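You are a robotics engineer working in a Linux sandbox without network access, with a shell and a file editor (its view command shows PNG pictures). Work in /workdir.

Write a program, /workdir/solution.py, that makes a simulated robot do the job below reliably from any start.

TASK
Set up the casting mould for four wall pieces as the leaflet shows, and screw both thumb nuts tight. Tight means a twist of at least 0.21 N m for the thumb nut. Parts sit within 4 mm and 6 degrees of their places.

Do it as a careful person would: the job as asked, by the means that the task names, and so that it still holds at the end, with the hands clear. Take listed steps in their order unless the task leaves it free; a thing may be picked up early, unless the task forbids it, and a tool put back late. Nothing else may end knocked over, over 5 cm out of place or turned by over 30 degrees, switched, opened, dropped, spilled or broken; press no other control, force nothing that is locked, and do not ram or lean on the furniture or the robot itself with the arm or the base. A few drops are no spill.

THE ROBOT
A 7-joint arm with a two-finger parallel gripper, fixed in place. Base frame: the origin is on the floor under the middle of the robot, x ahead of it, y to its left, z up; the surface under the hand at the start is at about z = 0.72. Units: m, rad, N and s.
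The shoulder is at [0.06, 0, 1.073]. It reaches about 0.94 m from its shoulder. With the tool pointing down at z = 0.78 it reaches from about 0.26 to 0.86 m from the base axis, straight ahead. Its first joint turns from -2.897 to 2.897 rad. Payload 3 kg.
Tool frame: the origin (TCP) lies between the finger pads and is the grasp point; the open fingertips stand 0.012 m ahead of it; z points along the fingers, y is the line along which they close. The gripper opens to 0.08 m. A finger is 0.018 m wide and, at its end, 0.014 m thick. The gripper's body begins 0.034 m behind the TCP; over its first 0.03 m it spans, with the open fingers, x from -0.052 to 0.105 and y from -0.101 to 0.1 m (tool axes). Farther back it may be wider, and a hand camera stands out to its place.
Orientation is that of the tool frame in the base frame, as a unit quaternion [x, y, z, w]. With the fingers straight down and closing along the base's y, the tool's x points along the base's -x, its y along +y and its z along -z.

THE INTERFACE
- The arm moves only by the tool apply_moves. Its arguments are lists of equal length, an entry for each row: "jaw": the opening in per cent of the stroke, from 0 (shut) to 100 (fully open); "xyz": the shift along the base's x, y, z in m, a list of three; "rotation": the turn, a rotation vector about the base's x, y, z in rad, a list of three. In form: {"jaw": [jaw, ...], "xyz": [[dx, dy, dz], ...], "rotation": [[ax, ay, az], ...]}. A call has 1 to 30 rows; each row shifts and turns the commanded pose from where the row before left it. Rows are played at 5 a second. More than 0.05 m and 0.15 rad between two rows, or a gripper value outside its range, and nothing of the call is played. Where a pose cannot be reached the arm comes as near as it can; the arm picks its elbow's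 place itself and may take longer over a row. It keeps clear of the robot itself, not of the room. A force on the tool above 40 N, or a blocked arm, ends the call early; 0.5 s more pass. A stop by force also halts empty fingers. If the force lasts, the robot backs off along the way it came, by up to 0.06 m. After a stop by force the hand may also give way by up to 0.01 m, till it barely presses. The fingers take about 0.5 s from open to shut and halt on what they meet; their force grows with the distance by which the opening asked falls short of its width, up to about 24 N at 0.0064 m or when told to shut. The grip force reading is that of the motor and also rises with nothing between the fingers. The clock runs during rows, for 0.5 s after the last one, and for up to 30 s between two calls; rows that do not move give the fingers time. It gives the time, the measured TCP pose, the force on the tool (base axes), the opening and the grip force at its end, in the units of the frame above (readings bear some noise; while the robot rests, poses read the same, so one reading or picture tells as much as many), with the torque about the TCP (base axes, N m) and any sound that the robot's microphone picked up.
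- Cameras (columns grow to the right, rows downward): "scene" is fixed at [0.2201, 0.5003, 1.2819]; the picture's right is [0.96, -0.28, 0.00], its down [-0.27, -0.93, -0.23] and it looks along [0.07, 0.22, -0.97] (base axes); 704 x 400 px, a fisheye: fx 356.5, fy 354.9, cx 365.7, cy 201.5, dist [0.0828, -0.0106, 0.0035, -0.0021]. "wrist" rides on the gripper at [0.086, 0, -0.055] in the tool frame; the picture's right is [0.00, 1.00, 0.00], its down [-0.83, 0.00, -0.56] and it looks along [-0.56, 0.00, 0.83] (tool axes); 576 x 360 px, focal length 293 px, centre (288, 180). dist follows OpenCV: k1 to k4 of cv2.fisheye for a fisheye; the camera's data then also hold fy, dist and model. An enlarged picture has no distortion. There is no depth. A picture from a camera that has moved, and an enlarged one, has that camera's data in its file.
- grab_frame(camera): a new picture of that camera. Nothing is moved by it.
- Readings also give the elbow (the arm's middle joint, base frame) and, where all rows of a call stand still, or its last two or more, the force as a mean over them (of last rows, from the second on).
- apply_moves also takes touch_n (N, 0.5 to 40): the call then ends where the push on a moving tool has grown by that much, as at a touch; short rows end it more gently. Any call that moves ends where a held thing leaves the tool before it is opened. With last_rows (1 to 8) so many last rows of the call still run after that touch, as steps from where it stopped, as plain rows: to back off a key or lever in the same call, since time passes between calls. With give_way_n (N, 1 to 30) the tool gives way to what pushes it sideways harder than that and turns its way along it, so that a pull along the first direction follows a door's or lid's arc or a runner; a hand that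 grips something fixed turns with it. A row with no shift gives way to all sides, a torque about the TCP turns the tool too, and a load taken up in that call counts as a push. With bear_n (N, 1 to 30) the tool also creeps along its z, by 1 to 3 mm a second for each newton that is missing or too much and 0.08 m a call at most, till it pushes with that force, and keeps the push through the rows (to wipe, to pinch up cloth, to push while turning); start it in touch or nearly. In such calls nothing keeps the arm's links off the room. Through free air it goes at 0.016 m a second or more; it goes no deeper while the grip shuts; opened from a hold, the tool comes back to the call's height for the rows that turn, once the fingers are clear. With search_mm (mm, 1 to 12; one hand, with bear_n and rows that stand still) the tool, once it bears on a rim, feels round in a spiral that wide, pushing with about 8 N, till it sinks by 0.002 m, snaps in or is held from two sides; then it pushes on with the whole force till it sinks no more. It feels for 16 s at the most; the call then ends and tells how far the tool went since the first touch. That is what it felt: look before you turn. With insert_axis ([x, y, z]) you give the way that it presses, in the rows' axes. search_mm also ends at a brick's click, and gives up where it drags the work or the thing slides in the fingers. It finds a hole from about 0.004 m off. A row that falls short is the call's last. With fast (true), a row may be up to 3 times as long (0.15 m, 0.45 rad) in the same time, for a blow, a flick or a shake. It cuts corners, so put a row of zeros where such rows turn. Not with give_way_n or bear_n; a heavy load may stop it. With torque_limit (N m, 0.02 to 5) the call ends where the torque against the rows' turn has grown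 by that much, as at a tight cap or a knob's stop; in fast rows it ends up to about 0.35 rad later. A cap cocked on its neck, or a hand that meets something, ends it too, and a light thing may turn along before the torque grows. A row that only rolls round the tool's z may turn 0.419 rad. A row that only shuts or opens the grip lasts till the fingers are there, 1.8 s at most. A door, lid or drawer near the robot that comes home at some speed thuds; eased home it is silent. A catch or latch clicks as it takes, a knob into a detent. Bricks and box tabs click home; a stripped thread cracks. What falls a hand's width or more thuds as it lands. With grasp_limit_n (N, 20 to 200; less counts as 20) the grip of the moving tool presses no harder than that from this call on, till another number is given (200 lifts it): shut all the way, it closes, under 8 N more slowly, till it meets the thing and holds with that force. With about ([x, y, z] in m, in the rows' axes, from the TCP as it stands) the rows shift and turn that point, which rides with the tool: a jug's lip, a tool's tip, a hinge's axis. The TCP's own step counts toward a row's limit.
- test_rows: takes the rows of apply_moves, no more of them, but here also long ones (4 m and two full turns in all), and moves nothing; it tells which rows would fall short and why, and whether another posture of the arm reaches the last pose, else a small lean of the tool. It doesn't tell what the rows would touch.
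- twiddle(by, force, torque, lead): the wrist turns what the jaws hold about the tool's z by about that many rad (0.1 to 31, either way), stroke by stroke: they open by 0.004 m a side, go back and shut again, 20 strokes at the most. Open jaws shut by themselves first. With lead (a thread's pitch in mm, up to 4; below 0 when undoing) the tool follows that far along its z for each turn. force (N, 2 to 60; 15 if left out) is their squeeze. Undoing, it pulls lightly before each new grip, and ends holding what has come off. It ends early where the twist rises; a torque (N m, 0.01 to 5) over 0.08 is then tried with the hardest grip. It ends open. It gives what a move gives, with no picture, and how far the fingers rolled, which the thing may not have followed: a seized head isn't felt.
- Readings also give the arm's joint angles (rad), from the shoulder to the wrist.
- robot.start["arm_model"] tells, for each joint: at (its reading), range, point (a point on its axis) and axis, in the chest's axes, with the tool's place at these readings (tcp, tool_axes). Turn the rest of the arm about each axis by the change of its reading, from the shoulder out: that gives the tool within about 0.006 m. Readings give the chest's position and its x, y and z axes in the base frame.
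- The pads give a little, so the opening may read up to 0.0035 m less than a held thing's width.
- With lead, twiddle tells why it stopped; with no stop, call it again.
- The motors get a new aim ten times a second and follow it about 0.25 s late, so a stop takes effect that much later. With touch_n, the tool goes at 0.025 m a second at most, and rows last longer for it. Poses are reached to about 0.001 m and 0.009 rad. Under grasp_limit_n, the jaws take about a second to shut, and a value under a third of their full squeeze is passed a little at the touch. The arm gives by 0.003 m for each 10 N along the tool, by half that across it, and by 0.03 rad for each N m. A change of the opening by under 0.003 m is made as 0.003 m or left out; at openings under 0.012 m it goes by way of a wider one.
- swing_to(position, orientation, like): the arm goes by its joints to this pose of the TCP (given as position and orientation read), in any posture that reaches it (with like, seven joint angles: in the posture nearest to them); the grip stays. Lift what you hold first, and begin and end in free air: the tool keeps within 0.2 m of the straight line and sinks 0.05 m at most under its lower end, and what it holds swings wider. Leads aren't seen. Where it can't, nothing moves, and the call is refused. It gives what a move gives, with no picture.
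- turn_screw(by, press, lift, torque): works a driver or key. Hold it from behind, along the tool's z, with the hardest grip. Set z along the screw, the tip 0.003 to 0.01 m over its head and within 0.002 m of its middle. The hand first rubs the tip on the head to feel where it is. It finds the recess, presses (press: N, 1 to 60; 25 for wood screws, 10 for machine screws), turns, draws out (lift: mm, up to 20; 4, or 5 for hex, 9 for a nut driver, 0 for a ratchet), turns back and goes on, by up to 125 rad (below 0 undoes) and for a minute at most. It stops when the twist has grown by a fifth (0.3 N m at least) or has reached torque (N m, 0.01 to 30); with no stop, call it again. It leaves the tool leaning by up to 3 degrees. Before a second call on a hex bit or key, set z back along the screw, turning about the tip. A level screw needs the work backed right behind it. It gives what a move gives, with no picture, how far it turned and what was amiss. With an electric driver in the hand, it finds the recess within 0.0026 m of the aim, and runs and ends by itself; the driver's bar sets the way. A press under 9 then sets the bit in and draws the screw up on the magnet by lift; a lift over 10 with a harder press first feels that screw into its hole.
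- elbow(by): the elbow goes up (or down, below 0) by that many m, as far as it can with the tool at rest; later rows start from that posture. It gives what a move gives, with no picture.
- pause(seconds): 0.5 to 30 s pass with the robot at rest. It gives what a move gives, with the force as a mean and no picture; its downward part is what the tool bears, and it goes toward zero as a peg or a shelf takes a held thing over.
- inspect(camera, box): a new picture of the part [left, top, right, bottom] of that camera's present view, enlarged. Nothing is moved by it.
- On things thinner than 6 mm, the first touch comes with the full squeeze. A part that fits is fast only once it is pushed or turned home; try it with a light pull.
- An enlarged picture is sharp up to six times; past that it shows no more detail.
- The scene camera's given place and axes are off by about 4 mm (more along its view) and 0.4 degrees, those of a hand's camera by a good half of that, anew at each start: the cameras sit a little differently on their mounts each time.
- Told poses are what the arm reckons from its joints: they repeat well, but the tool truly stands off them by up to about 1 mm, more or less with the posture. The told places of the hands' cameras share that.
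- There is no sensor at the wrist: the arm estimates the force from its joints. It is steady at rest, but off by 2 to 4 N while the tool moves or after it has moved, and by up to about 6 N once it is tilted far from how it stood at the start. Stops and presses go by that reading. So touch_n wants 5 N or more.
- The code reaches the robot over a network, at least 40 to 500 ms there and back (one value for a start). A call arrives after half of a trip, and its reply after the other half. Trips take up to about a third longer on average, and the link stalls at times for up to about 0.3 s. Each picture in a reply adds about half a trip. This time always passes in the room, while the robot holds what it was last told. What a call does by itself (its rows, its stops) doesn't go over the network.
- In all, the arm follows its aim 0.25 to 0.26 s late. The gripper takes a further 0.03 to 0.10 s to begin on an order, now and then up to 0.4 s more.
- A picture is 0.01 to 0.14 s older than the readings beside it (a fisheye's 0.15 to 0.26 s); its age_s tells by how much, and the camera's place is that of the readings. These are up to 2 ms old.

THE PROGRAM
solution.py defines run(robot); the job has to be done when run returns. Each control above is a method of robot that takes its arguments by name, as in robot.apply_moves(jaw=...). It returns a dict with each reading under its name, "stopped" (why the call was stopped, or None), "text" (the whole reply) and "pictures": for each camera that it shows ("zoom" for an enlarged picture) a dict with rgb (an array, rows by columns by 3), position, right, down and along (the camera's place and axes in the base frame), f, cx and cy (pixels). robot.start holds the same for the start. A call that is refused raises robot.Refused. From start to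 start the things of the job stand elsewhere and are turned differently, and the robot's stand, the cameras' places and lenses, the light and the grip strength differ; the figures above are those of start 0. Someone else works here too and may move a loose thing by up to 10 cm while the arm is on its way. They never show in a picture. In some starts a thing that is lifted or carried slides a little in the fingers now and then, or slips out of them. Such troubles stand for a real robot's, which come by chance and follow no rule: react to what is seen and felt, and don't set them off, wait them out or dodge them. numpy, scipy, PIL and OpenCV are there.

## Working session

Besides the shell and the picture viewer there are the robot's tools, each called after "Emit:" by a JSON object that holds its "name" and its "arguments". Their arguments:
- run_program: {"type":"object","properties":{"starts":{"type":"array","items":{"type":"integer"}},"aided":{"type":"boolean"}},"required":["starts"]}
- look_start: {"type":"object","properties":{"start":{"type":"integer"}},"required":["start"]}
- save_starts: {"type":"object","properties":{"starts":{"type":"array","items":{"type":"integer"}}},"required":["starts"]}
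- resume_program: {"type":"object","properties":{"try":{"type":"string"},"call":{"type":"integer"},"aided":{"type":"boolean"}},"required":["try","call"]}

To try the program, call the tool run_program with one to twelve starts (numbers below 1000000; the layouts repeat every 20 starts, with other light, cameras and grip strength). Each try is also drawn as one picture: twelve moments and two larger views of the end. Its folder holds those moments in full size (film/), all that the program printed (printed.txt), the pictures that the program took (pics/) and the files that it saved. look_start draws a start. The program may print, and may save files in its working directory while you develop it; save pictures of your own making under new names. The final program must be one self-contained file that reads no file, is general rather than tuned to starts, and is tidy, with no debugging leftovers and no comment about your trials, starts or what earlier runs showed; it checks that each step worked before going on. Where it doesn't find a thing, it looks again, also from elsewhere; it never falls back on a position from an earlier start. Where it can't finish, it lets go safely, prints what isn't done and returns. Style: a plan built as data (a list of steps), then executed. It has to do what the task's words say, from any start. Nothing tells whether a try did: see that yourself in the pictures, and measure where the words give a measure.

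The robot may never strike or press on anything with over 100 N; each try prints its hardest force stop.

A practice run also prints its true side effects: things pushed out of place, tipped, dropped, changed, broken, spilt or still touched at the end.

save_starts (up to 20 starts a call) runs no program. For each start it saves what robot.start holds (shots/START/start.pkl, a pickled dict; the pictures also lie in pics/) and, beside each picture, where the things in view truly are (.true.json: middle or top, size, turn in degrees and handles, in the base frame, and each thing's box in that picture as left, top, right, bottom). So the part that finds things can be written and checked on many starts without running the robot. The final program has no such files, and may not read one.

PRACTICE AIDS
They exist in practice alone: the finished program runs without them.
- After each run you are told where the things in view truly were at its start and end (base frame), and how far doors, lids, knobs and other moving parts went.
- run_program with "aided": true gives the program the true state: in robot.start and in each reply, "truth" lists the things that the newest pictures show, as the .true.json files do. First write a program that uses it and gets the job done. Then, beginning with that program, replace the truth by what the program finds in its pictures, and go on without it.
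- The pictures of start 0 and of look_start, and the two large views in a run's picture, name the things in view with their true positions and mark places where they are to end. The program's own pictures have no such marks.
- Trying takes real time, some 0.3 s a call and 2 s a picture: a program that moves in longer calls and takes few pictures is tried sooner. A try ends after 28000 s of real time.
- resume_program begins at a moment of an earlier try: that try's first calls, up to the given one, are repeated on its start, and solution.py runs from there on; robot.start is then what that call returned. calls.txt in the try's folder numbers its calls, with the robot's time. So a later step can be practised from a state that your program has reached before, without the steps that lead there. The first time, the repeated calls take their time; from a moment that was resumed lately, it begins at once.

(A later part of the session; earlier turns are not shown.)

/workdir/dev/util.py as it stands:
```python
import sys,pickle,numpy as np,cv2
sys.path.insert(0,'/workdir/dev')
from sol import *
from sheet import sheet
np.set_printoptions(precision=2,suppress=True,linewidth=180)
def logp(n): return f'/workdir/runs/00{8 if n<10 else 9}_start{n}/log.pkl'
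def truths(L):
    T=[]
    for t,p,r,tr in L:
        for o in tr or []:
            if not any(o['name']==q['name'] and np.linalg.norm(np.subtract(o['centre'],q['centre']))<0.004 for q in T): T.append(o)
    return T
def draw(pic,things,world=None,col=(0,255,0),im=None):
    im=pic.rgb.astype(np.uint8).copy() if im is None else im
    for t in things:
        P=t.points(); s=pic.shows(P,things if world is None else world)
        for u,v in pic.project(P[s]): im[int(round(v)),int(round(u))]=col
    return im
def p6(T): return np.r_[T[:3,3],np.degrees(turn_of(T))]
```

```bash
cd /workdir; cat src/f_scout.py; cat dev/lg.py dev/showfit.py dev/showrec.py
```

```text
# ---------------------------------------------------------------- getting about and finding things

SURE, LIKELY = 1.5, 0.8                  # the credit with which a part counts as found, and as worth a closer look


class Scout(Scene):
    """Moves the hand over the table and keeps track of what is on it."""

    def __init__(self, robot):
        super().__init__()
        self.arm = Arm(robot)
        self.held = self.grip = None     # the part in the fingers, and how it is held
        self.hints = []                  # where the part that was last gone for has been, or was to go
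        self.lost = None                 # that part, while it isn't known where it lies
        self.target = None               # the pose that the hand is making for
        self.rounds = itertools.cycle([(-1.2, 0, 1.2), (2.2, 0.6, -0.6)])

    # ---- moving

    def balk(self, why):
        if self.target is not None:
            self.shunned.append((self.target, 4))
        raise Setback(why)

    def mislay(self, part, why):
        self.remove(part)
        self.held, self.lost = None, part
        raise Setback(f"the {part.shape.name} {why}")

    def check_move(self, stopped=None):
        if self.held:
            self.held.pose = self.arm.pose @ inv(self.grip.tool)
            if self.arm.gap < EMPTY:
                self.mislay(self.held, "has slipped out")
        if stopped:
            self.balk(f"a move was stopped ({stopped})")

    def go(self, goal, step=40, **options):
        self.check_move(self.arm.move(goal, step, **options))

    def rise(self, height):
        """Takes the hand straight up, if it is not yet this high over the table."""
        if self.arm.aim[2, 3] < self.table + height - 5:
            self.arm.move(raised(self.arm.aim, self.table + height - self.arm.aim[2, 3]), 25)
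            self.check_move()

    def untwist(self):
        if self.arm.is_twisted():
            hang = self.held.shape.radius if self.held else 0
            self.rise(330 + hang)
            if self.arm.pose[2, 3] > self.table + 220 + hang:
                self.arm.untwist(self.table + 330 + hang)
                self.check_move()

    def clearance(self, tool):
        """The room that the hand and its load have at a pose of the tool."""
        world = self.world()
        load = [self.room(Thing(self.held.shape, tool @ inv(self.grip.tool)), world)] if self.held else []
        return min(*self.hand_room(tool, self.arm.opening, world), *load)

    def route(self, start, goal):
        """The poses up and across at the lowest clear height, and those down to the goal."""
        for height in self.table + np.array([190, 240, 290, 350]):
            a, b = (raised(T, max(0, height - T[2, 3])) for T in (start, goal))
            across = line(a, b, 40)
            if all(self.clearance(T) > 12 for T in across):
                break
        return line(start, a, 25) + across, line(b, goal, 15)[1:]

    def travel(self, goal):
        """Goes to a pose by way of free air, and by touch once things are near."""
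        self.untwist()
        over, down = self.route(self.arm.aim, goal)
        free = list(itertools.takewhile(lambda T: self.clearance(T) > 22, down))
        self.check_move(self.arm.follow(over + over[-1:] + free))
        if len(free) < len(down):
            self.go(goal, 5, touch_n=12)

    # ---- looking

    def vantage(self, point, distance, turns=(0, 0.7, -0.7), tilts=(-0.2, 0.1, -0.5, 0.4)):
        """A pose from which the camera has the point in the middle of its free view; first choices come first."""
        options = []
        for (i, turn), (j, tilt) in itertools.product(enumerate(turns), enumerate(tilts)):
            tool = tool_pose((0, 0, 0), bearing(point) + turn, tilt)
            tool[:3, 3] = point - carry(tool @ MOUNT, [0, -0.06 * distance, distance])
            options.append((min(self.strain(tool, 80, self.world()), 1000) + 0.4 * (i + j), tool))
        return min(options, key=lambda option: option[0])[1]

    def view(self, tool, *subjects):
        """Pictures with open fingers from a pose, or from as near to it as the arm gets."""
        self.target = None
        self.rise(190)
        self.arm.opening = 80
        with contextlib.suppress(Setback):
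            self.travel(tool)
        return self.arm.look(*subjects)

    def overview(self, towards, radius, pitch=0.3):
        tool = tool_pose((0, 0, 0), towards, pitch - CAMERA_PITCH)
        eye = [SHOULDER[0] + radius * np.cos(towards), radius * np.sin(towards), self.table + 510]
        tool[:3, 3] = eye - (tool @ MOUNT)[:3, 3]
        return self.view(tool)[0]

    def sweep(self, shifted=0.0):
        """Pictures of the whole work area, from a zigzag of places."""
        bearings = bearing(self.base[:3, 3]) + shifted + np.linspace(-0.95, 0.95, 10)
        if bearing(self.arm.aim[:3, 3]) > bearings.mean():
            bearings = bearings[::-1]
        return [self.overview(b, *((300, 0.37), (510, 0.2))[k % 2]) for k, b in enumerate(bearings)]

    # ---- the first look round

    def find_base(self):
        self.rise(380)
        first = 0.6 * bearing(self.arm.aim[:3, 3])
        for radius in (380, 520):
            for towards in sorted(np.radians(np.arange(-90, 91, 30)), key=lambda b: abs(b - first)):
                picture = self.overview(towards, radius)
                score, at = search(kit("base"), [picture], self.table, picture.told[:3, 3], 560,
                                   np.arange(0, PI, 0.035), 2.5)[0]
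                if score > 0.68 and 300 < norm(at[:2, 3]) < 900:
                    self.mould = kit("base", at if at[:2, 1] @ at[:2, 3] > 0 else at @ pose(rz=PI))
                    return
        raise Trouble("the mould's base is not in sight")

    def calibrate(self, views):
        """Finds the base's pose and the error of the camera's mount from views of the base."""
        marks = []
        for pictures in views:
            base = [Thing(BASE, self.base)]
            if pictures[0].shows(base[0].points(), []).mean() > 0.7:
                scan(base, pictures[:1], base, x=(20, 2), y=(20, 2), z=(9, 3), rz=(0.03, 0.015))
                if fit(base, pictures, base, (3, 3, 3, 0.01, 0.01, 0.02), (2.5, 1.5, 1, 0.6)) > 0.6:
                    marks += marks_of(base, pictures, base, 0.6)
        score = fit(self.mould, [p for pictures in views for p in pictures], self.mould, (10, 10, 2, 0, 0, 0.1),
                    (20, 8, 3, 1), (4, 4, 5, 0.008, 0.008, 0.008), marks)
        if score < 0.65:
            raise Setback("the views of the base don't agree")
        self.table = self.base[2, 3] - BASE_HEIGHT

    def survey(self):
        """Finds the base, calibrates the camera on it, and maps the table."""
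        self.stock, self.scenery = [], []
        self.find_base()
        points = self.mould[0].points()
        halves = [points[BASE.points[:, 0] < 0], points[BASE.points[:, 0] > 0]]
        views = [self.view(self.vantage(self.base[:3, 3] + [0, 0, 20], 270, [turn], [tilt]), *halves)
                 for turn, tilt in ((-1.25, -0.5), (-1.25, 0), (0, 0), (1.25, 0), (1.25, -0.5))]
        pictures = self.sweep()
        self.calibrate(views + [[p] for p in pictures])
        self.find_leaflet(pictures)
        for name in ("plate", "cage", "side", "bar", "nut", "nut"):
            group = self.discover(kit(name), pictures) or self.discover(kit(name), self.sweep(0.1))
            if not group:
                raise Setback(f"a {name} is not in sight")
            self.stock.append(group)
        self.find_clutter(pictures)

    def find_leaflet(self, pictures):
        score, at = search(kit("leaflet")[:1], pictures, self.table, carry(self.base, [0, 220, 0]), 220,
                           yaw_of(self.base) + np.arange(-0.5, 0.5, 0.01), 2.5)[0]
        if score > 0.6:
            self.scenery = kit("leaflet", at)
            scan(self.scenery, pictures, [], x=(60, 3), y=(3, 3))
            fit(self.scenery, pictures, [], (10, 3, 0, 0, 0, 0.02), (5, 3))

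    def find_clutter(self, pictures):
        spots = busy_spots(pictures, self.table + 40, self.base[:3, 3], 700)
        for thing in self.world():
            spots = spots[thing.distances(spots) > 48]
        self.clutter = np.concatenate([spots + [0, 0, up] for up in (10, 30, 50)])
        self.area = np.concatenate([t.points()[:, :2] for t in self.world() if t not in self.scenery])

    def discover(self, model, pictures, centre=None, reach=600, yaws=np.arange(0, PI, 0.035)):
        """Looks for a group, modelled about the origin, at places that nothing else has. Returns it or None."""
        small = model[0].shape is NUT
        centre = self.base[:3, 3] if centre is None else centre
        world, best, least = self.world(), None, 0.55
        for score, at in search(model, pictures, self.table, centre, reach, [0, PI / 12] if small else yaws,
                                1.5 if small or reach < 300 else 2.5, 8):
            group = [Thing(t.shape, at @ t.pose) for t in model]
            if score < (0.55 if small else 0.22) or group[0].distance(world, 0) < -2:
                continue
            borne = fit(group, pictures, world + group, (4, 4, 0, 0, 0, 0.05), (4, 2.5, 1.5))
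            if borne > least:
                best, least = group, borne + 0.08
        return best

    # ---- finding things again

    def pinpoint(self, part):
        """Measures a part from just over it. Tells whether it is there."""
        group, world = self.group_of(part), self.world()
        pictures, before = self.arm.look(part.points()), [t.pose for t in group]
        level = inv(before[0]) @ pose(*before[0][:3, 3], rz=np.arctan2(*before[0][1::-1, 0]))
        scan(group, pictures[:1], world, level, x=(21 if part.shape is BAR else 6, 1.5), y=(6, 1.5), rz=(0.04, 0.02))
        fit(group, pictures, world, (3, 3, 0.7, 0, 0, 0.1), pivot=level)
        if fit([part], pictures, world, (1, 1, 0.5, 0.01, 0.005, 0.01), (1.2, 0.8, 0.6)) > 0.4:
            return True
        for thing, at in zip(group, before):
            thing.pose = at
        return False

    def relocate(self, group, pictures, reach):
        """Finds a holder with its parts again, wherever it has got to within reach."""
        foot = pose(*group[0].pose[:2, 3], self.table, rz=yaw_of(group[0].pose))
        self.stock.remove(group)
        found = self.discover([Thing(t.shape, inv(foot) @ t.pose) for t in group], pictures, foot[:3, 3], reach,
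                              np.arange(-PI, PI, 0.035))
        self.stock.append(group)
        if found:
            shift(group, found[0].pose @ inv(group[0].pose))
        return bool(found)

    def sight(self, group):
        """Looks where a holder stands now: from close by, then from farther off, then everywhere."""
        middle = np.r_[group[0].pose[:2, 3], group[-1].pose[2, 3]]
        if not (self.relocate(group, self.view(self.vantage(middle, 330)), 130)
                or self.relocate(group, [self.view(self.vantage(middle, 420, [t]))[0] for t in (-0.8, 0.8)], 250)
                or self.relocate(group, self.sweep(), 600)):
            raise Setback(f"the {group[0].shape.name} is not in sight")

    def recognise(self, shape, pictures, centre, reach, hints):
        """Looks for a part that may lie anyhow. Returns its credit, and the part."""
        world, guesses = self.world(), list(hints)
        masks = [unexplained(picture, world) for picture in pictures]
        if shape is NUT:
            found = [(score, at @ rest) for rest in (pose(z=16), pose(rx=PI)) for up in range(0, 92, 7)
                     for score, at in search([Thing(NUT, rest)], pictures, self.table + up, centre, reach,
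                                             [0, PI / 12], 1.5, 3)]
            guesses += [at for _, at in sorted(found, key=lambda option: -option[0])[:30]]
        else:
            guesses += guess_poses(shape, pictures, masks, self.table, centre, reach)
        best = 0.0, None
        for part in (Thing(shape, guess) for guess in guesses):
            fit([part], pictures, world + [part], (4, 4, 4, 0.1, 0.1, 0.1), (3, 2, 1.2, 0.8))
            gap = min(self.room(part, world), *(t.distances(part.points()).min() for t in world))
            rests = np.clip(1.12 - 0.08 * abs(gap), 0, 1)
            best = max(best, (rests * evidence(part, pictures, masks, world) / shape.radius, part),
                       key=lambda option: option[0])
        return best

    def hunt(self, lost):
        """Finds a part again: round its last place, then round whatever looks like it farther off."""
        shape, hints = lost.shape, [lost.pose, *self.hints]
        centre = np.r_[lost.middle()[:2], self.table + 30]
        disc = np.array(ring(0, 0, 0, shape.radius + 30))[:, 0]
        for attempt in range(6):
            views = [self.view(self.vantage(centre, 310, [turn, 0.6 * turn]), centre + disc)
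                     for turn in next(self.rounds)]
            credit, part = self.recognise(shape, [v[-1] for v in views], centre, 150, hints)
            if credit > SURE and norm((part.middle() - centre)[:2]) < 40:
                return part
            if credit < SURE:
                wide, reach = (self.sweep(0.05 * attempt), 600) if attempt % 2 else ([v[0] for v in views], 280)
                credit, part = self.recognise(shape, wide, centre, reach, hints)
            if credit > LIKELY:
                centre, hints = part.middle(), hints + [part.pose]
        raise Trouble(f"the {shape.name} can't be found")

    def recover(self):
        """Sees to it that every part's place is known."""
        self.check_move()
        if self.lost:
            part = self.hunt(self.lost)
            part.pose = KINDS[part.shape.name].righted(part.pose)
            self.stock.append([part])
            self.lost = None
import re,sys
run,a,b=sys.argv[1],int(sys.argv[2]),int(sys.argv[3]); skip='test_rows every|settle|gap 0.08 |gap 0.079|gap 0.080'+''.join('|'+s for s in sys.argv[4:])
for l in open(f'/workdir/runs/{run}/log.txt'):
    m=re.match(r'\[(\d+)\]',l)
    if m and a<=int(m[1])<=b and not re.search(skip,l):
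        l=re.sub(r' +',' ',l.strip()).replace('apply_moves','am').replace('the force on the tool changed by as much as was asked','TOUCH'); l=re.sub(r'; the commanded pose.*','',l); print(re.sub(r' t\d+\.\d+| q1 \S+','',l)[:235])
from util import *
import json,glob
from PIL import Image
SH={s.name:s for k in KITS.values() for s,p in k}; SH['leaflet']=KITS['leaflet'][1][0]
def loadpic(run,call,gap,lens):
    calls=[int(l.split()[0]) for l in open(run+'/calls.txt') if l.split()[-1] in('grab_frame','inspect')]
    files=sorted((f for f in glob.glob(f'{run}/pics/*.png') if not f.split('/')[-1].startswith('000')),key=lambda f:int(f.split('/')[-1].split('_')[0]))
    f=files[calls.index(call)]; d=json.load(open(f[:-4]+'.json')); d['rgb']=np.array(Image.open(f).convert('RGB'))
    return Picture(d,gap,lens)
def load(run,d):
    lens=Thing(None,d['lens']); pics=[loadpic(run,c,g,lens) for c,g in d['pics']]
    things=[Thing(SH[n],T) for n,T in d['things']]
    world=[next((t for t in things if np.allclose(t.pose,T)),None) or Thing(SH[n],T) for n,T in d['world']]
    return things,pics,world
def rundir(s): return f'/workdir/runs/{s}' if glob.glob(f'/workdir/runs/{s}') else sorted(glob.glob(f'/workdir/runs/{s}*'))[-1]
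if __name__=='__main__':
    run=rundir(sys.argv[1]); D=pickle.load(open(run+'/fits.pkl','rb')); ims=[];lab=[]
    for a in sys.argv[2:]:
        c,_,who=a.partition(':')
        for d in D:
            if d['call']==int(c) and who in d['who']+d['things'][0][0]:
                things,pics,world=load(run,d)
                for p in pics[-2:]:
                    im=p.rgb.astype(np.uint8).copy()
                    for m in marks_of(things,[p],world,1.5):
                        for (u,v),miss in zip(p.project(carry(things[0].pose,m.points)),m.misses):
                            cv2.circle(im,(int(round(u)),int(round(v))),1,(0,255,0) if miss<1 else (255,0,0),-1)
                    ims.append(im);lab.append(f"{c} {d['who']} {d['things'][0][0]} {d['score']:.2f}")
    sheet(ims,'/tmp/s.png',min(3,len(ims)) if len(ims)!=4 else 2,lab)
from state import *
def recs(name): return [h for h in pickle.load(open(rundir(name)+'/hunts.pkl','rb')) if h['kind']=='rec']
def recpics(name,h):
    lens=Thing(None,h['lens']); return [loadpic(rundir(name),c,g,lens) for c,g in h['pics']]
if __name__=='__main__':
    ims=[];lab=[]; name=sys.argv[1]
    for h in recs(name):
        if str(h['call']) in sys.argv[2:]:
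            job=jobat(h); t=[Thing(SH[h['name']],h['pose'])] if h['pose'] is not None else []
            for p in recpics(name,h)[:3]:
                ims.append(draw(p,t,job.world()+t)); lab.append(f"{h['call']} {h['credit']:.2f}")
    sheet(ims,'/tmp/s2.png',3,lab)
```

```bash
cd /workdir/dev; python lg.py 024_start118 240 400 'FIT|fit ' | cut -c1-200 | head -120
```

```text
[241] am 2 [0.0678, 0.4869, 0.7952] F [0.2, -1.4, 1.4] gap 0.0222
[242] am 7 {'touch_n': 10} [0.0673, 0.4868, 0.7728] F [-0.3, -1.5, 1.6] gap 0.0222
[243] am 3 [0.0673, 0.4868, 0.773] F [-0.4, -1.7, 2.0] gap 0.0092
[244] am 6 [0.0676, 0.4871, 0.798] F [0.6, -0.5, 0.6] gap 0.0092
[245] am 14 [0.2105, 0.4921, 0.9113] F [0.4, -1.2, 1.9] gap 0.0 heard: thud | stopped in row 11: the held thing left the tool
[245] INJECT plate tool over table 191
[246] am 4 [0.2107, 0.4918, 0.9236] F [0.0, -1.3, 1.1] gap 0.0152
[247] am 3 [0.2106, 0.4918, 0.9235] F [0.0, -1.3, 1.1] gap 0.0
[247] !! set plate 2 into its grooves: the plate has slipped out
[248] am 7 [0.2104, 0.4916, 0.964] F [0.8, -0.6, 0.4] gap 0.0
[257] recognise plate reach 150 credit 4.73 170.4 499.6 726.1 / 52.5 -88.9 -91.5 (9.0s)
[258] test_rows would fall short: row 22, 23, 24, 25, 26, 27, 28, 29, 30 (row 22: the arm would meet the robot's body; short by 0.006 m and 0.0 rad; another posture of the arm reaches the last pose)
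[260] checked plate 22.69 from -192.2 -96.2 -15.3 / 75.2 -56.6 -58.5 grip 0.0 10.6 -22.2 / -58.1 -58.1 -75.7 w 59 open 71 tilt 0.24 DETOUR -277.6 -59.1 -14.4 / 1.2 -125.7 -128.7 topples (11.6s)
[261] am 29 [0.1896, 0.4882, 0.7791] F [1.7, -1.5, 0.5] gap 0.0707
[262] am 4 {'touch_n': 12} [0.1892, 0.4884, 0.7637] F [0.2, -1.5, 1.2] gap 0.0707
[265] am 2 [0.1888, 0.4877, 0.7587] F [0.6, -0.7, 1.2] gap 0.0707
[266] am 2 [0.1894, 0.4891, 0.7587] F [0.7, -1.1, 1.4] gap 0.0707
[267] am 2 [0.1897, 0.488, 0.7587] F [0.6, -0.8, 1.8] gap 0.0707
[268] am 7 {'touch_n': 10} [0.1892, 0.4881, 0.7362] F [2.0, -0.3, 0.8] gap 0.0707
[269] am 3 [0.1893, 0.4881, 0.7362] F [1.9, -0.8, 0.9] gap 0.0577
[270] am 6 [0.1893, 0.4879, 0.7615] F [0.6, -0.1, 0.2] gap 0.0577
[271] am 30 [0.1201, 0.5695, 0.8117] F [-0.3, -0.8, 0.7] gap 0.0577
[272] am 1 [0.1202, 0.5694, 0.812] F [-0.4, -0.8, 0.7] gap 0.0577
[274] feel plate True grip -0.1 10.0 -22.1 / -58.2 -58.1 -75.8 (1.0s)
[275] am 6 {'touch_n': 12} [0.1202, 0.5699, 0.7722] F [-0.6, -1.9, 0.5] gap 0.0577
[276] am 13 {'touch_n': 10} [0.1206, 0.5701, 0.7378] F [-0.7, -2.6, 1.2] gap 0.0577
[277] am 3 [0.1202, 0.5702, 0.7375] F [-0.5, -2.0, 1.1] gap 0.0648
[278] am 8 [0.1193, 0.5704, 0.7974] F [0.4, -1.0, -0.1] gap 0.0648
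[278] !! set plate 2 into its grooves: the plate has to be looked at again
[279] am 7 [0.1196, 0.5706, 0.8376] F [-1.9, -1.7, -0.3] gap 0.0648
[280] am 4 [0.1197, 0.5706, 0.9112] F [0.1, -2.6, 0.0] gap 0.0648
[289] recognise plate reach 150 credit 4.23 100.5 550.3 725.4 / 86.0 -34.6 -34.8 (8.4s)
[291] checked plate 24.84 from -278.0 -59.7 -15.3 / -89.2 -0.2 0.9 grip -0.0 -11.0 -25.0 / 69.3 69.3 -69.3 w 59 open 71 tilt 0.02 DETOUR -270.6 -108.2 -14.9 / -15.7 117.9 -119.3 topples (2.8s)
[292] am 26 [0.1188, 0.5675, 0.7645] F [0.6, -0.9, 2.3] gap 0.0707
[295] am 2 [0.1176, 0.5678, 0.7593] F [0.6, -0.9, 1.9] gap 0.0707
[296] am 7 {'touch_n': 10} [0.1177, 0.5681, 0.7367] F [0.2, -0.8, 1.0] gap 0.0707
[297] am 3 [0.1176, 0.5679, 0.7364] F [0.4, -0.2, 0.6] gap 0.0577
[298] am 6 [0.1176, 0.5677, 0.7615] F [0.3, -1.4, -0.8] gap 0.0577
[299] am 30 [0.1179, 0.568, 0.8634] F [-0.2, -0.2, 0.8] gap 0.0 stopped in row 5: the held thing left the tool
[299] !! set plate 2 into its grooves: the plate has slipped out
[300] am 7 [0.118, 0.5677, 0.9035] F [0.8, -1.5, 0.5] gap 0.0
[301] am 2 [0.1178, 0.5675, 0.9109] F [0.5, -1.2, -0.3] gap 0.0
[310] recognise plate reach 150 credit 4.60 103.9 553.4 725.5 / -34.2 -106.9 104.8 (9.5s)
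[312] checked plate 24.79 from -284.3 -55.7 -15.3 / 7.4 -121.8 -123.1 grip 0.0 11.0 -25.0 / -69.3 69.3 69.3 w 59 open 71 tilt 0.02 DETOUR -331.0 -59.3 -14.5 / 8.6 123.5 125.2 topples (2.9s)
[313] am 30 [0.1202, 0.5726, 0.9104] F [-0.6, -1.2, 1.9] gap 0.071
[314] am 11 [0.1199, 0.5719, 0.7642] F [0.3, -1.5, 1.3] gap 0.071
[317] am 2 [0.1194, 0.573, 0.7597] F [-0.4, -2.3, 1.9] gap 0.071
[318] am 7 {'touch_n': 10} [0.1195, 0.5729, 0.7369] F [-1.0, -2.5, 1.5] gap 0.071
[319] am 3 [0.1195, 0.5729, 0.7369] F [-1.0, -2.5, 1.5] gap 0.0577
[320] am 6 [0.1191, 0.5728, 0.7622] F [-0.4, -1.8, 0.1] gap 0.0577
[321] am 4 [0.119, 0.573, 0.8359] F [-0.3, -1.1, 1.0] gap 0.0636 heard: thud
[321] INJECT plate tool over table 115
[322] am 4 [0.119, 0.573, 0.8481] F [-0.2, -0.6, -0.4] gap 0.0636
[323] am 3 [0.119, 0.573, 0.8481] F [-0.2, -0.7, -0.3] gap 0.0
[323] !! set plate 2 into its grooves: the plate has slipped out
[324] am 7 [0.1196, 0.5731, 0.8889] F [-0.6, -1.3, -0.2] gap 0.0
[325] am 2 [0.1191, 0.5726, 0.911] F [0.7, -1.5, 0.6] gap 0.0
[335] recognise plate reach 150 credit 4.16 110.7 554.6 725.5 / -38.5 -104.4 102.6 (9.0s)
[337] checked plate 24.83 from -276.8 -49.6 -15.1 / 4.0 -124.0 -126.0 grip 0.0 11.0 -25.0 / -69.3 69.3 69.3 w 59 open 71 tilt 0.02 DETOUR -329.2 -59.5 -14.8 / 11.9 120.7 122.7 topples (3.2s)
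[338] am 26 [0.1278, 0.5732, 0.765] F [0.1, -1.7, 0.3] gap 0.071
[341] am 2 [0.1275, 0.5732, 0.7584] F [0.3, -2.3, 0.6] gap 0.071
[342] am 2 [0.1265, 0.5728, 0.7598] F [0.5, -1.7, 1.0] gap 0.071
[343] am 2 [0.1267, 0.5741, 0.7589] F [0.8, -2.1, 0.5] gap 0.071
[344] am 2 [0.1271, 0.5731, 0.7589] F [0.6, -2.0, 0.4] gap 0.071
[345] am 7 {'touch_n': 10} [0.1273, 0.5734, 0.7373] F [0.0, -1.3, 1.3] gap 0.071
[346] am 3 [0.1274, 0.5733, 0.7373] F [-0.1, -1.1, 1.3] gap 0.0577
[347] am 6 [0.1274, 0.5729, 0.7619] F [0.4, -1.9, -0.3] gap 0.0577
[348] am 19 [0.0788, 0.608, 0.8121] F [0.4, -2.1, 1.4] gap 0.0577
[350] feel plate True grip 0.1 10.9 -24.7 / -69.6 69.2 69.2 (1.0s)
[351] am 6 {'touch_n': 12} [0.0792, 0.6079, 0.7727] F [0.2, -1.8, 0.8] gap 0.0577
[352] am 13 {'touch_n': 10} [0.0793, 0.6078, 0.738] F [-0.1, -2.0, 0.7] gap 0.0577
[353] am 3 [0.0793, 0.6078, 0.738] F [0.1, -1.6, 1.1] gap 0.0648
[354] am 8 [0.0789, 0.6072, 0.7981] F [0.2, -1.5, 1.1] gap 0.0648
[354] !! set plate 2 into its grooves: the plate has to be looked at again
[355] am 7 [0.079, 0.6067, 0.838] F [-0.6, -2.5, -0.2] gap 0.0648
[356] am 4 [0.0789, 0.6064, 0.9116] F [-0.1, -0.8, 0.7] gap 0.0648
[365] recognise plate reach 150 credit 4.64 99.8 622.0 726.4 / 48.8 93.1 93.4 (10.4s)
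[367] checked plate 26.69 from -328.6 -59.5 -15.0 / 10.9 120.7 121.7 grip 0.0 11.0 -25.0 / -69.3 69.3 69.3 w 59 open 71 tilt 0.01 DETOUR -307.4 -59.2 -15.0 / 5.2 -124.9 -126.1 topples (3.4s)
[368] am 30 [0.0779, 0.6082, 0.8669] F [0.8, -0.6, 1.0] gap 0.0707
[369] am 8 [0.0781, 0.6075, 0.7655] F [0.7, -1.5, 1.6] gap 0.0707
[372] am 2 [0.0783, 0.6074, 0.7601] F [-0.4, -1.3, 1.7] gap 0.0707
[373] am 2 [0.079, 0.6079, 0.7594] F [-0.6, -1.2, 1.4] gap 0.0707
[374] am 7 {'touch_n': 10} [0.0785, 0.6073, 0.7368] F [0.0, -2.0, 0.1] gap 0.0707
[375] am 3 [0.0785, 0.6073, 0.7369] F [0.0, -2.0, 0.0] gap 0.0577
[376] am 6 [0.0791, 0.6076, 0.7617] F [-0.3, -0.6, 0.3] gap 0.0577
[377] am 19 [0.0978, 0.5881, 0.8115] F [-1.0, -0.9, 1.2] gap 0.0577
[379] feel plate True grip 0.1 10.3 -25.5 / -69.1 69.5 69.4 (1.0s)
[380] am 6 {'touch_n': 12} [0.0985, 0.5878, 0.7722] F [0.5, -2.2, 1.7] gap 0.0577
[381] am 13 {'touch_n': 10} [0.0979, 0.588, 0.7377] F [0.0, -1.3, 1.7] gap 0.0577
[382] am 3 [0.0979, 0.5879, 0.7378] F [0.0, -0.9, 2.1] gap 0.0648
[383] am 8 [0.0978, 0.5882, 0.7976] F [-0.3, -0.9, 0.1] gap 0.0648
[383] !! set plate 2 into its grooves: the plate has to be looked at again
[384] am 7 [0.0969, 0.5892, 0.8376] F [-0.2, -1.7, 0.5] gap 0.0648
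[385] am 4 [0.0973, 0.5892, 0.9109] F [0.3, -1.3, 1.2] gap 0.0648
[395] recognise plate reach 150 credit 4.29 82.0 569.9 726.1 / -38.3 -104.2 102.8 (9.7s)
[397] checked plate 28.91 from -308.0 -59.1 -14.8 / 4.0 -124.3 -125.6 grip 0.0 8.0 -15.0 / -69.3 69.3 69.3 w 59 open 71 tilt 0.01 DETOUR -329.2 -59.5 -15.0 / 11.9 121.1 122.5 topples (3.5s)
[398] am 25 [0.105, 0.5965, 0.7788] F [-0.8, -0.8, 1.9] gap 0.0707
[399] am 5 {'touch_n': 12} [0.1055, 0.5961, 0.7635] F [-0.7, -1.4, 0.2] gap 0.0707
```

```bash
cd /workdir/dev; cat z_log.py; cat state.py t_dbg.py
```

```text
# ======== development logging
import sys, time, pickle, traceback
_log=open('log.txt','w'); _calls=[0]; _dumps=[]; _hunts=[]; _job=[None]
def _w(*a): print(f'[{_calls[0]}]',*a,file=_log,flush=True)
def _p6(T): return ' '.join(f'{v:.1f}' for v in T[:3,3])+' / '+' '.join(f'{v:.1f}' for v in np.degrees(turn_of(T)))
class _Robot:
    def __init__(s,r): s._r=r; s.start=r.start; s.Refused=r.Refused
    def __getattr__(s,n):
        f=getattr(s._r,n)
        def g(**k):
            try: r=f(**k)
            except s.Refused as e: _w('REFUSED',n,str(e)[:300]); raise
            _calls[0]+=1
            for p in (r.get('pictures') or {}).values(): p['call']=_calls[0]
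            if n=='test_rows': _w('    test_rows',r['text'][:200].replace('\n',' | '))
            elif n not in('grab_frame','inspect'):
                extra=[l for l in r['text'].split('\n') if l.split(':')[0] not in('clock','position','orientation','wrist_force','mean force','torque','finger_gap','grasp_force','joint angles','elbow','chest position','chest axes') and 'joints allow' not in l]
                _w('   ',n,len(k.get('jaw',[])),{a:b for a,b in k.items() if a not in('jaw','xyz','rotation','position','orientation','like')} or '',f"t{r.get('clock')}",r.get('position'),'F',r.get('wrist_force'),'gap',r.get('finger_gap'),'q1',r['joint angles'][0],' | '.join(extra))
            return r
        return g
_Pinit=Picture.__init__
def _pi(s,data,gap,lens): _Pinit(s,data,gap,lens); s.call=data.get('call'); s.gap=gap
Picture.__init__=_pi
_fit=fit
def _tw(w): return [(t.shape.name,t.pose) for t in w]
def fit(things,pictures,world,*a,**k):
    before=things[0].pose; s=_fit(things,pictures,world,*a,**k); who=sys._getframe(1).f_code.co_name
    if who!='recognise' and (who not in('calibrate',) or len(pictures)>3):
        _w('  fit',who,things[0].shape.name,len(things),f'{s:.2f}','at',_p6(things[0].pose),'d',_p6(inv(before)@things[0].pose))
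        _dumps.append(dict(who=who,score=s,call=_calls[0],lens=pictures[0].lens.pose,pics=[(p.call,p.gap) for p in pictures],before=before,things=_tw(things),world=_tw(world)))
    return s
def _trace(cls,name,show):
    f=getattr(cls,name)
    def g(s,*a,**k):
        t=time.process_time(); r=f(s,*a,**k); _w(' ',name,show(s,a,r),f'({time.process_time()-t:.1f}s)'); return r
    setattr(cls,name,g)
def _state(s): return dict(call=_calls[0],table=s.table,mould=_tw(s.mould),stock=[_tw(g) for g in s.stock],scenery=_tw(s.scenery),clutter=s.clutter,area=s.area,lens=s.arm.lens.pose)
def _carry(s,r):
    if not r.part: return 'none'
    g=r.grip
    return f'{r.part.shape.name} {r.cost:.2f} from '+_p6(inv(s.base)@r.part.pose)+' grip '+_p6(g.tool@DOWN)+f' w {g.width:.0f} open {g.opening:.0f} tilt {tilt_of(g.approach(r.part)):.2f}'+(' draw' if g.draw is not None else '')+(' vague' if g.vague else '')+(' DETOUR '+_p6(inv(s.base)@r.place)+(' topples' if r.rest.topples else '') if r.rest else '')
def _chk(s,a,r): _hunts.append(dict(_state(s),kind='plan')); return _carry(s,r)
def _rec(s,a,r):
    _hunts.append(dict(_state(s),kind='rec',name=a[0].name,pics=[(p.call,p.gap) for p in a[1]],centre=a[2],reach=a[3],hints=list(a[4]),credit=r[0],pose=r[1] and r[1].pose))
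    return f'{a[0].name} reach {a[3]} credit {r[0]:.2f} '+(_p6(r[1].pose) if r[1] else '')
_trace(Scout,'calibrate',lambda s,a,r:_p6(s.base)+' lens '+_p6(s.arm.lens.pose))
_trace(Job,'checked',_chk)
_trace(Scout,'recognise',_rec)
_trace(Job,'feel',lambda s,a,r:f'{s.held.shape.name} {r} grip '+_p6(s.grip.tool@DOWN))
_trace(Job,'lower',lambda s,a,r:f'height {a[1]} short {r:.1f}')
_trace(Job,'offset_from_seat',lambda s,a,r:'None' if r is None else _p6(r))
_trace(Arm,'settle',lambda s,a,r:_p6(inv(a[0])@s.pose))
_perform=perform
def perform(job,step): _job[0]=job; _w('STEP',step.words); return _perform(job,step)
_print=print
def print(*a,**k):
    if 'file' not in k: _print(f'[{_calls[0]}]','!!',*a,file=_log,flush=True); _print(f'[{_calls[0]}]',*a)
    else: _print(*a,**k)
_run=run
def run(robot):
    t=time.time()
    try: _run(_Robot(robot))
    except Exception: _w('CRASH',traceback.format_exc()); raise
    finally: pickle.dump(_dumps,open('fits.pkl','wb')); pickle.dump(_hunts,open('hunts.pkl','wb')); _w('real',time.time()-t,'cpu',time.process_time())
_trace(Job,'start_thread',lambda s,a,r:f'{r}')
from showfit import *
class R:
    start={'orientation':[0,1,0,0],'position':[0.4,0.1,1.0],'finger_gap':0.08,'joint angles':[0.2]*7}
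def jobfrom(name):
    run=rundir(name); D=pickle.load(open(run+'/fits.pkl','rb'))
    d=[d for d in D if d['who']=='discover'][0]
    _,pics,w=load(run,d); job=Job(R); job.arm.lens=pics[0].lens
    job.mould=w[:1]; job.table=job.base[2,3]-20; job.find_leaflet(pics)
    for n in ("plate","cage","side","bar","nut","nut"): job.stock.append(job.discover(kit(n),pics))
    job.find_clutter(pics)
    return job,pics
def things(L):
    out=[Thing(SH[n],T) for n,T in L]
    return out
def state(job):
    tw=lambda w:[(t.shape.name,t.pose) for t in w]
    return dict(table=job.table,mould=tw(job.mould),stock=[tw(g) for g in job.stock],scenery=tw(job.scenery),clutter=job.clutter,area=job.area,lens=job.arm.lens.pose)
def jobat(d):
    job=Job(R); job.table=d['table']; job.mould=things(d['mould']); job.stock=[things(g) for g in d['stock']]
    job.scenery=[Thing(k[0],T) for k,(n,T) in zip(KITS['leaflet'],d['scenery'])]; job.clutter=d['clutter']; job.area=d['area']; job.arm.lens.pose=d['lens']
    return job
def s6(T): return ' '.join(f'{v:.0f}' for v in T[:3,3])+' / '+' '.join(f'{v:.0f}' for v in np.degrees(turn_of(T)))
def carrytext(s,r):
    if not r.part: return 'none'
    g=r.grip
    return f'{r.part.shape.name} {r.cost:.1f} grip '+s6(g.tool@DOWN)+f' w {g.width:.0f} o {g.opening:.0f} tilt {tilt_of(g.approach(r.part)):.2f}'+(' draw' if g.draw is not None else '')+(' vague' if g.vague else '')+(' DETOUR '+s6(inv(s.base)@r.place)+(' topples' if r.rest.topples else '') if r.rest else '')
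from state import *
import time
def planstate(name,call): return jobat([h for h in pickle.load(open(rundir(name)+'/hunts.pkl','rb')) if h['kind']=='plan' and h['call']>=call][0])
if __name__=='__main__':
    job=planstate(sys.argv[1],int(sys.argv[2])); name=sys.argv[3]
    seat=job.base@[s for s in PLAN if s.part==name and s.seat is not None][0].seat
    for part in job.supply(name):
        if len(job.group_of(part))>1: continue
        print('part',s6(inv(job.base)@part.pose),'room',job.room(part,job.world(part)))
        kind=KINDS[name]; w=job.world(part); n=0; ok=[]
        for g in kind.grips+kind.other_grips:
            tool=g.approach(part)
            if tilt_of(tool)<MOST_TILT:
                n+=1; ok.append((job.grip_cost(part,g,w),-min(job.hand_room(tool,g.opening,w+[part])),g))
        ok.sort(key=lambda o:o[:2]); print(n,'grips,',sum(o[0]<np.inf for o in ok),'feasible')
        for c,r,g in ok[:4]: print('  ',round(c,1),s6(g.tool@DOWN),g.width,g.opening,f'tilt {tilt_of(g.approach(part)):.2f}',np.round(job.hand_room(g.approach(part),g.opening,w+[part]),1))
        _bs=lambda *a:Scene.best_spot(job,*a)
        def bs(part,grip,rest,drop,onward):
            r=_bs(part,grip,rest,drop,onward); print('   spot',s6(grip.tool@DOWN),'rest',rest.price,round(drop),round(r[0],1)); return r
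        job.best_spot=bs; t=time.time(); print(carrytext(job,job.best_move([part],seat)),time.time()-t)
```

```bash
cd /workdir/dev; python t_dbg.py 024_start118 291 plate; python t_dbg.py 024_start118 367 plate; python lg.py 024_start118 90 200 ' am ' 'fit ' | cut -c1-220
```

```text
part -278 -60 -15 / -89 -0 1 room -0.42483003044696943
1692 grips, 150 feasible
   0.8 -0 -11 -22 / 58 -58 76 58.8 70.8 tilt 0.25 [24.1  1.5]
   0.9 -0 -11 -25 / 69 69 -69 58.8 70.8 tilt 0.02 [15.4  3.6]
   0.9 -0 -11 -22 / 58 58 -76 58.8 70.8 tilt 0.25 [16.7  1.5]
   0.9 -0 -11 -15 / 69 69 -69 58.8 70.8 tilt 0.02 [24.5  3.7]
   spot -0 -11 -25 / 69 69 -69 rest 18 0 1.5
   spot -0 -11 -22 / 58 -58 76 rest 18 0 1.5
plate 22.8 grip -0 -11 -25 / 69 69 -69 w 59 o 71 tilt 0.02 DETOUR -271 -108 -15 / -16 118 -119 topples 2.44061279296875
part -329 -59 -15 / 11 121 122 room 0.037701049767633776
1692 grips, 110 feasible
   0.8 0 11 -25 / -69 69 69 58.8 70.8 tilt 0.01 [20.   3.9]
   0.9 0 11 -22 / -58 58 76 58.8 70.8 tilt 0.25 [16.7  1.8]
   0.9 0 11 -22 / -58 -58 -76 58.8 70.8 tilt 0.25 [25.4  1.8]
   0.9 0 11 -15 / -69 69 69 58.8 70.8 tilt 0.01 [29.6  4. ]
   spot 0 11 -25 / -69 69 69 rest 18 0 1.4
   spot 0 11 -15 / -69 69 69 rest 18 0 1.4
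plate 22.7 grip 0 11 -25 / -69 69 69 w 59 o 71 tilt 0.01 DETOUR -307 -59 -15 / 5 -125 -126 topples 2.4861960411071777
[91] am 2 [0.1015, 0.4586, 0.7957] F [0.1, -2.3, 0.8] gap 0.0218
[92] am 7 {'touch_n': 10} [0.102, 0.4586, 0.7731] F [-1.0, -0.9, 1.4] gap 0.0218
[93] am 3 [0.1021, 0.4585, 0.7732] F [-1.0, -0.8, 1.5] gap 0.0092
[94] am 6 [0.1022, 0.4587, 0.7984] F [0.3, -2.2, -0.3] gap 0.0092
[95] am 10 [0.2014, 0.468, 0.9108] F [0.7, -0.1, 0.2] gap 0.0152 heard: thud
[95] INJECT plate tool over table 190
[96] am 4 [0.201, 0.468, 0.9229] F [1.0, -1.7, 0.4] gap 0.0152
[97] am 3 [0.201, 0.468, 0.9229] F [1.0, -1.7, 0.5] gap 0.0
[97] !! set plate 1 into its grooves: the plate has slipped out
[98] am 7 [0.2008, 0.4671, 0.9632] F [0.7, -1.3, 0.8] gap 0.0
[107] recognise plate reach 150 credit 5.58 166.0 494.8 726.0 / 45.4 -97.8 -98.5 (8.8s)
[109] checked plate 22.68 from -191.4 -103.0 -14.5 / 71.3 -65.9 -66.5 grip 0.0 11.0 -25.0 / -69.3 -69.3 -69.3 w 59 open 71 tilt 0.01 DETOUR -338.2 -109.0 -14.4 / 89.4 -8.0 -8.9 topples (3.0s)
[110] am 16 [0.1845, 0.4784, 0.7648] F [-0.9, -0.3, 0.1] gap 0.071
[113] am 2 [0.1848, 0.4781, 0.7597] F [-1.0, -1.3, -0.7] gap 0.071
[114] am 7 {'touch_n': 10} [0.1848, 0.4778, 0.7366] F [-0.4, -1.2, 1.2] gap 0.071
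[115] am 3 [0.1849, 0.4778, 0.7368] F [-0.4, -1.3, 1.2] gap 0.0577
[116] am 6 [0.1847, 0.4784, 0.7617] F [0.2, -2.2, -0.2] gap 0.0577
[117] am 27 [0.0795, 0.6088, 0.8115] F [-0.1, -1.5, 1.3] gap 0.0577
[119] feel plate True grip -0.1 10.2 -25.2 / -69.3 -69.2 -69.5 (1.0s)
[120] am 6 {'touch_n': 12} [0.0787, 0.6088, 0.7716] F [-0.3, -1.3, 1.3] gap 0.0577
[121] am 13 {'touch_n': 10} [0.0786, 0.6089, 0.7373] F [-0.6, -1.3, 1.3] gap 0.0577
[122] am 3 [0.0786, 0.6089, 0.7374] F [-0.6, -1.4, 1.6] gap 0.0648
[123] am 8 [0.079, 0.6078, 0.7975] F [-0.3, -0.8, -0.2] gap 0.0648
[123] !! set plate 1 into its grooves: the plate has to be looked at again
[124] am 7 [0.0791, 0.6071, 0.8373] F [0.4, -0.7, 0.7] gap 0.0648
[125] am 4 [0.0789, 0.607, 0.911] F [0.4, -1.4, 0.1] gap 0.0648
[134] recognise plate reach 150 credit 4.81 98.9 623.1 725.4 / 50.3 93.3 94.3 (8.5s)
[136] checked plate 24.68 from -329.6 -59.7 -15.2 / 12.5 121.9 122.1 grip 0.0 11.0 -25.0 / -69.3 69.3 69.3 w 59 open 71 tilt 0.02 DETOUR -307.0 -59.5 -14.3 / 3.6 -124.7 -124.7 topples (2.5s)
[137] am 30 [0.078, 0.6088, 0.8661] F [-0.5, -1.5, 0.5] gap 0.0707
[138] am 8 [0.0781, 0.6093, 0.7651] F [-0.6, -1.3, 0.9] gap 0.0707
[141] am 2 [0.0775, 0.6088, 0.7592] F [-0.8, -1.2, 0.4] gap 0.0707
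[142] am 2 [0.0789, 0.6093, 0.7594] F [-0.8, -1.1, 0.1] gap 0.0707
[143] am 2 [0.0791, 0.6082, 0.7593] F [-0.1, -0.7, 0.0] gap 0.0707
[144] am 2 [0.0777, 0.6088, 0.7595] F [0.2, -1.2, 0.8] gap 0.0707
[145] am 7 {'touch_n': 10} [0.0778, 0.6093, 0.7378] F [0.8, -0.3, 0.9] gap 0.0707
[146] am 3 [0.0779, 0.6093, 0.7378] F [0.8, -0.3, 1.0] gap 0.0577
[147] am 6 [0.0778, 0.6087, 0.763] F [0.4, -1.3, 0.3] gap 0.0577
[148] am 19 [0.0986, 0.5887, 0.8129] F [0.4, -1.4, 0.6] gap 0.0577
[150] feel plate True grip 0.1 11.3 -25.1 / -69.6 69.2 69.5 (1.1s)
[151] am 6 {'touch_n': 12} [0.0982, 0.5884, 0.7732] F [0.0, -1.5, 0.8] gap 0.0577
[152] am 13 {'touch_n': 10} [0.0987, 0.5882, 0.739] F [0.1, -1.2, 0.4] gap 0.0577
[153] am 3 [0.0986, 0.5882, 0.739] F [0.1, -1.2, 0.6] gap 0.0648
[154] am 8 [0.0992, 0.5871, 0.7992] F [0.8, -2.2, 0.8] gap 0.0648
[154] !! set plate 1 into its grooves: the plate has to be looked at again
[155] am 7 [0.0998, 0.5869, 0.8395] F [-0.5, -1.3, 1.8] gap 0.0648
[156] am 4 [0.0994, 0.5871, 0.9112] F [1.1, -0.7, 0.3] gap 0.0648
[166] recognise plate reach 150 credit 4.12 82.1 569.8 725.7 / 86.6 -32.1 -32.1 (9.0s)
[168] checked plate 26.80 from -307.3 -59.4 -14.2 / -89.4 -2.9 3.4 grip -0.0 -8.0 -15.0 / 69.3 69.3 -69.3 w 59 open 71 tilt 0.01 DETOUR -328.7 -59.9 -14.1 / -89.1 8.8 -8.4 topples (2.6s)
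[169] am 25 [0.1047, 0.5964, 0.7769] F [0.3, -1.1, 0.7] gap 0.0707
[170] am 4 {'touch_n': 12} [0.1051, 0.5961, 0.7624] F [0.4, -1.4, 1.3] gap 0.0707
[172] !! set plate 1 into its grooves: the plate is not where it was
[173] am 7 [0.1051, 0.5965, 0.8031] F [0.6, -0.6, -0.3] gap 0.0707
[174] am 6 [0.1052, 0.5962, 0.9111] F [-0.3, -0.8, 1.1] gap 0.0707
[183] recognise plate reach 150 credit 4.97 41.4 644.9 726.0 / -85.7 31.9 -31.2 (9.1s)
[192] recognise plate reach 150 credit 4.63 9.2 606.7 726.0 / -38.2 -104.4 103.4 (10.2s)
[194] checked plate 13.12 from -385.5 -84.9 -14.0 / 4.9 -124.4 -125.2 grip 0.0 12.1 -8.0 / -46.7 46.7 80.9 w 59 open 71 tilt 0.51 DETOUR -276.9 -84.3 30.1 / -0.2 0.0 0.0 (11.3s)
[195] am 28 [0.0361, 0.6387, 0.7806] F [-1.2, -1.8, 0.2] gap 0.0707
[196] am 4 {'touch_n': 12} [0.0362, 0.6386, 0.7672] F [-0.1, -2.4, 0.5] gap 0.0707
[199] am 2 [0.036, 0.6391, 0.7605] F [0.0, -2.5, -0.1] gap 0.0707
[200] am 7 {'touch_n': 10} [0.0367, 0.6394, 0.7381] F [-0.6, -0.8, 0.7] gap 0.0707
```

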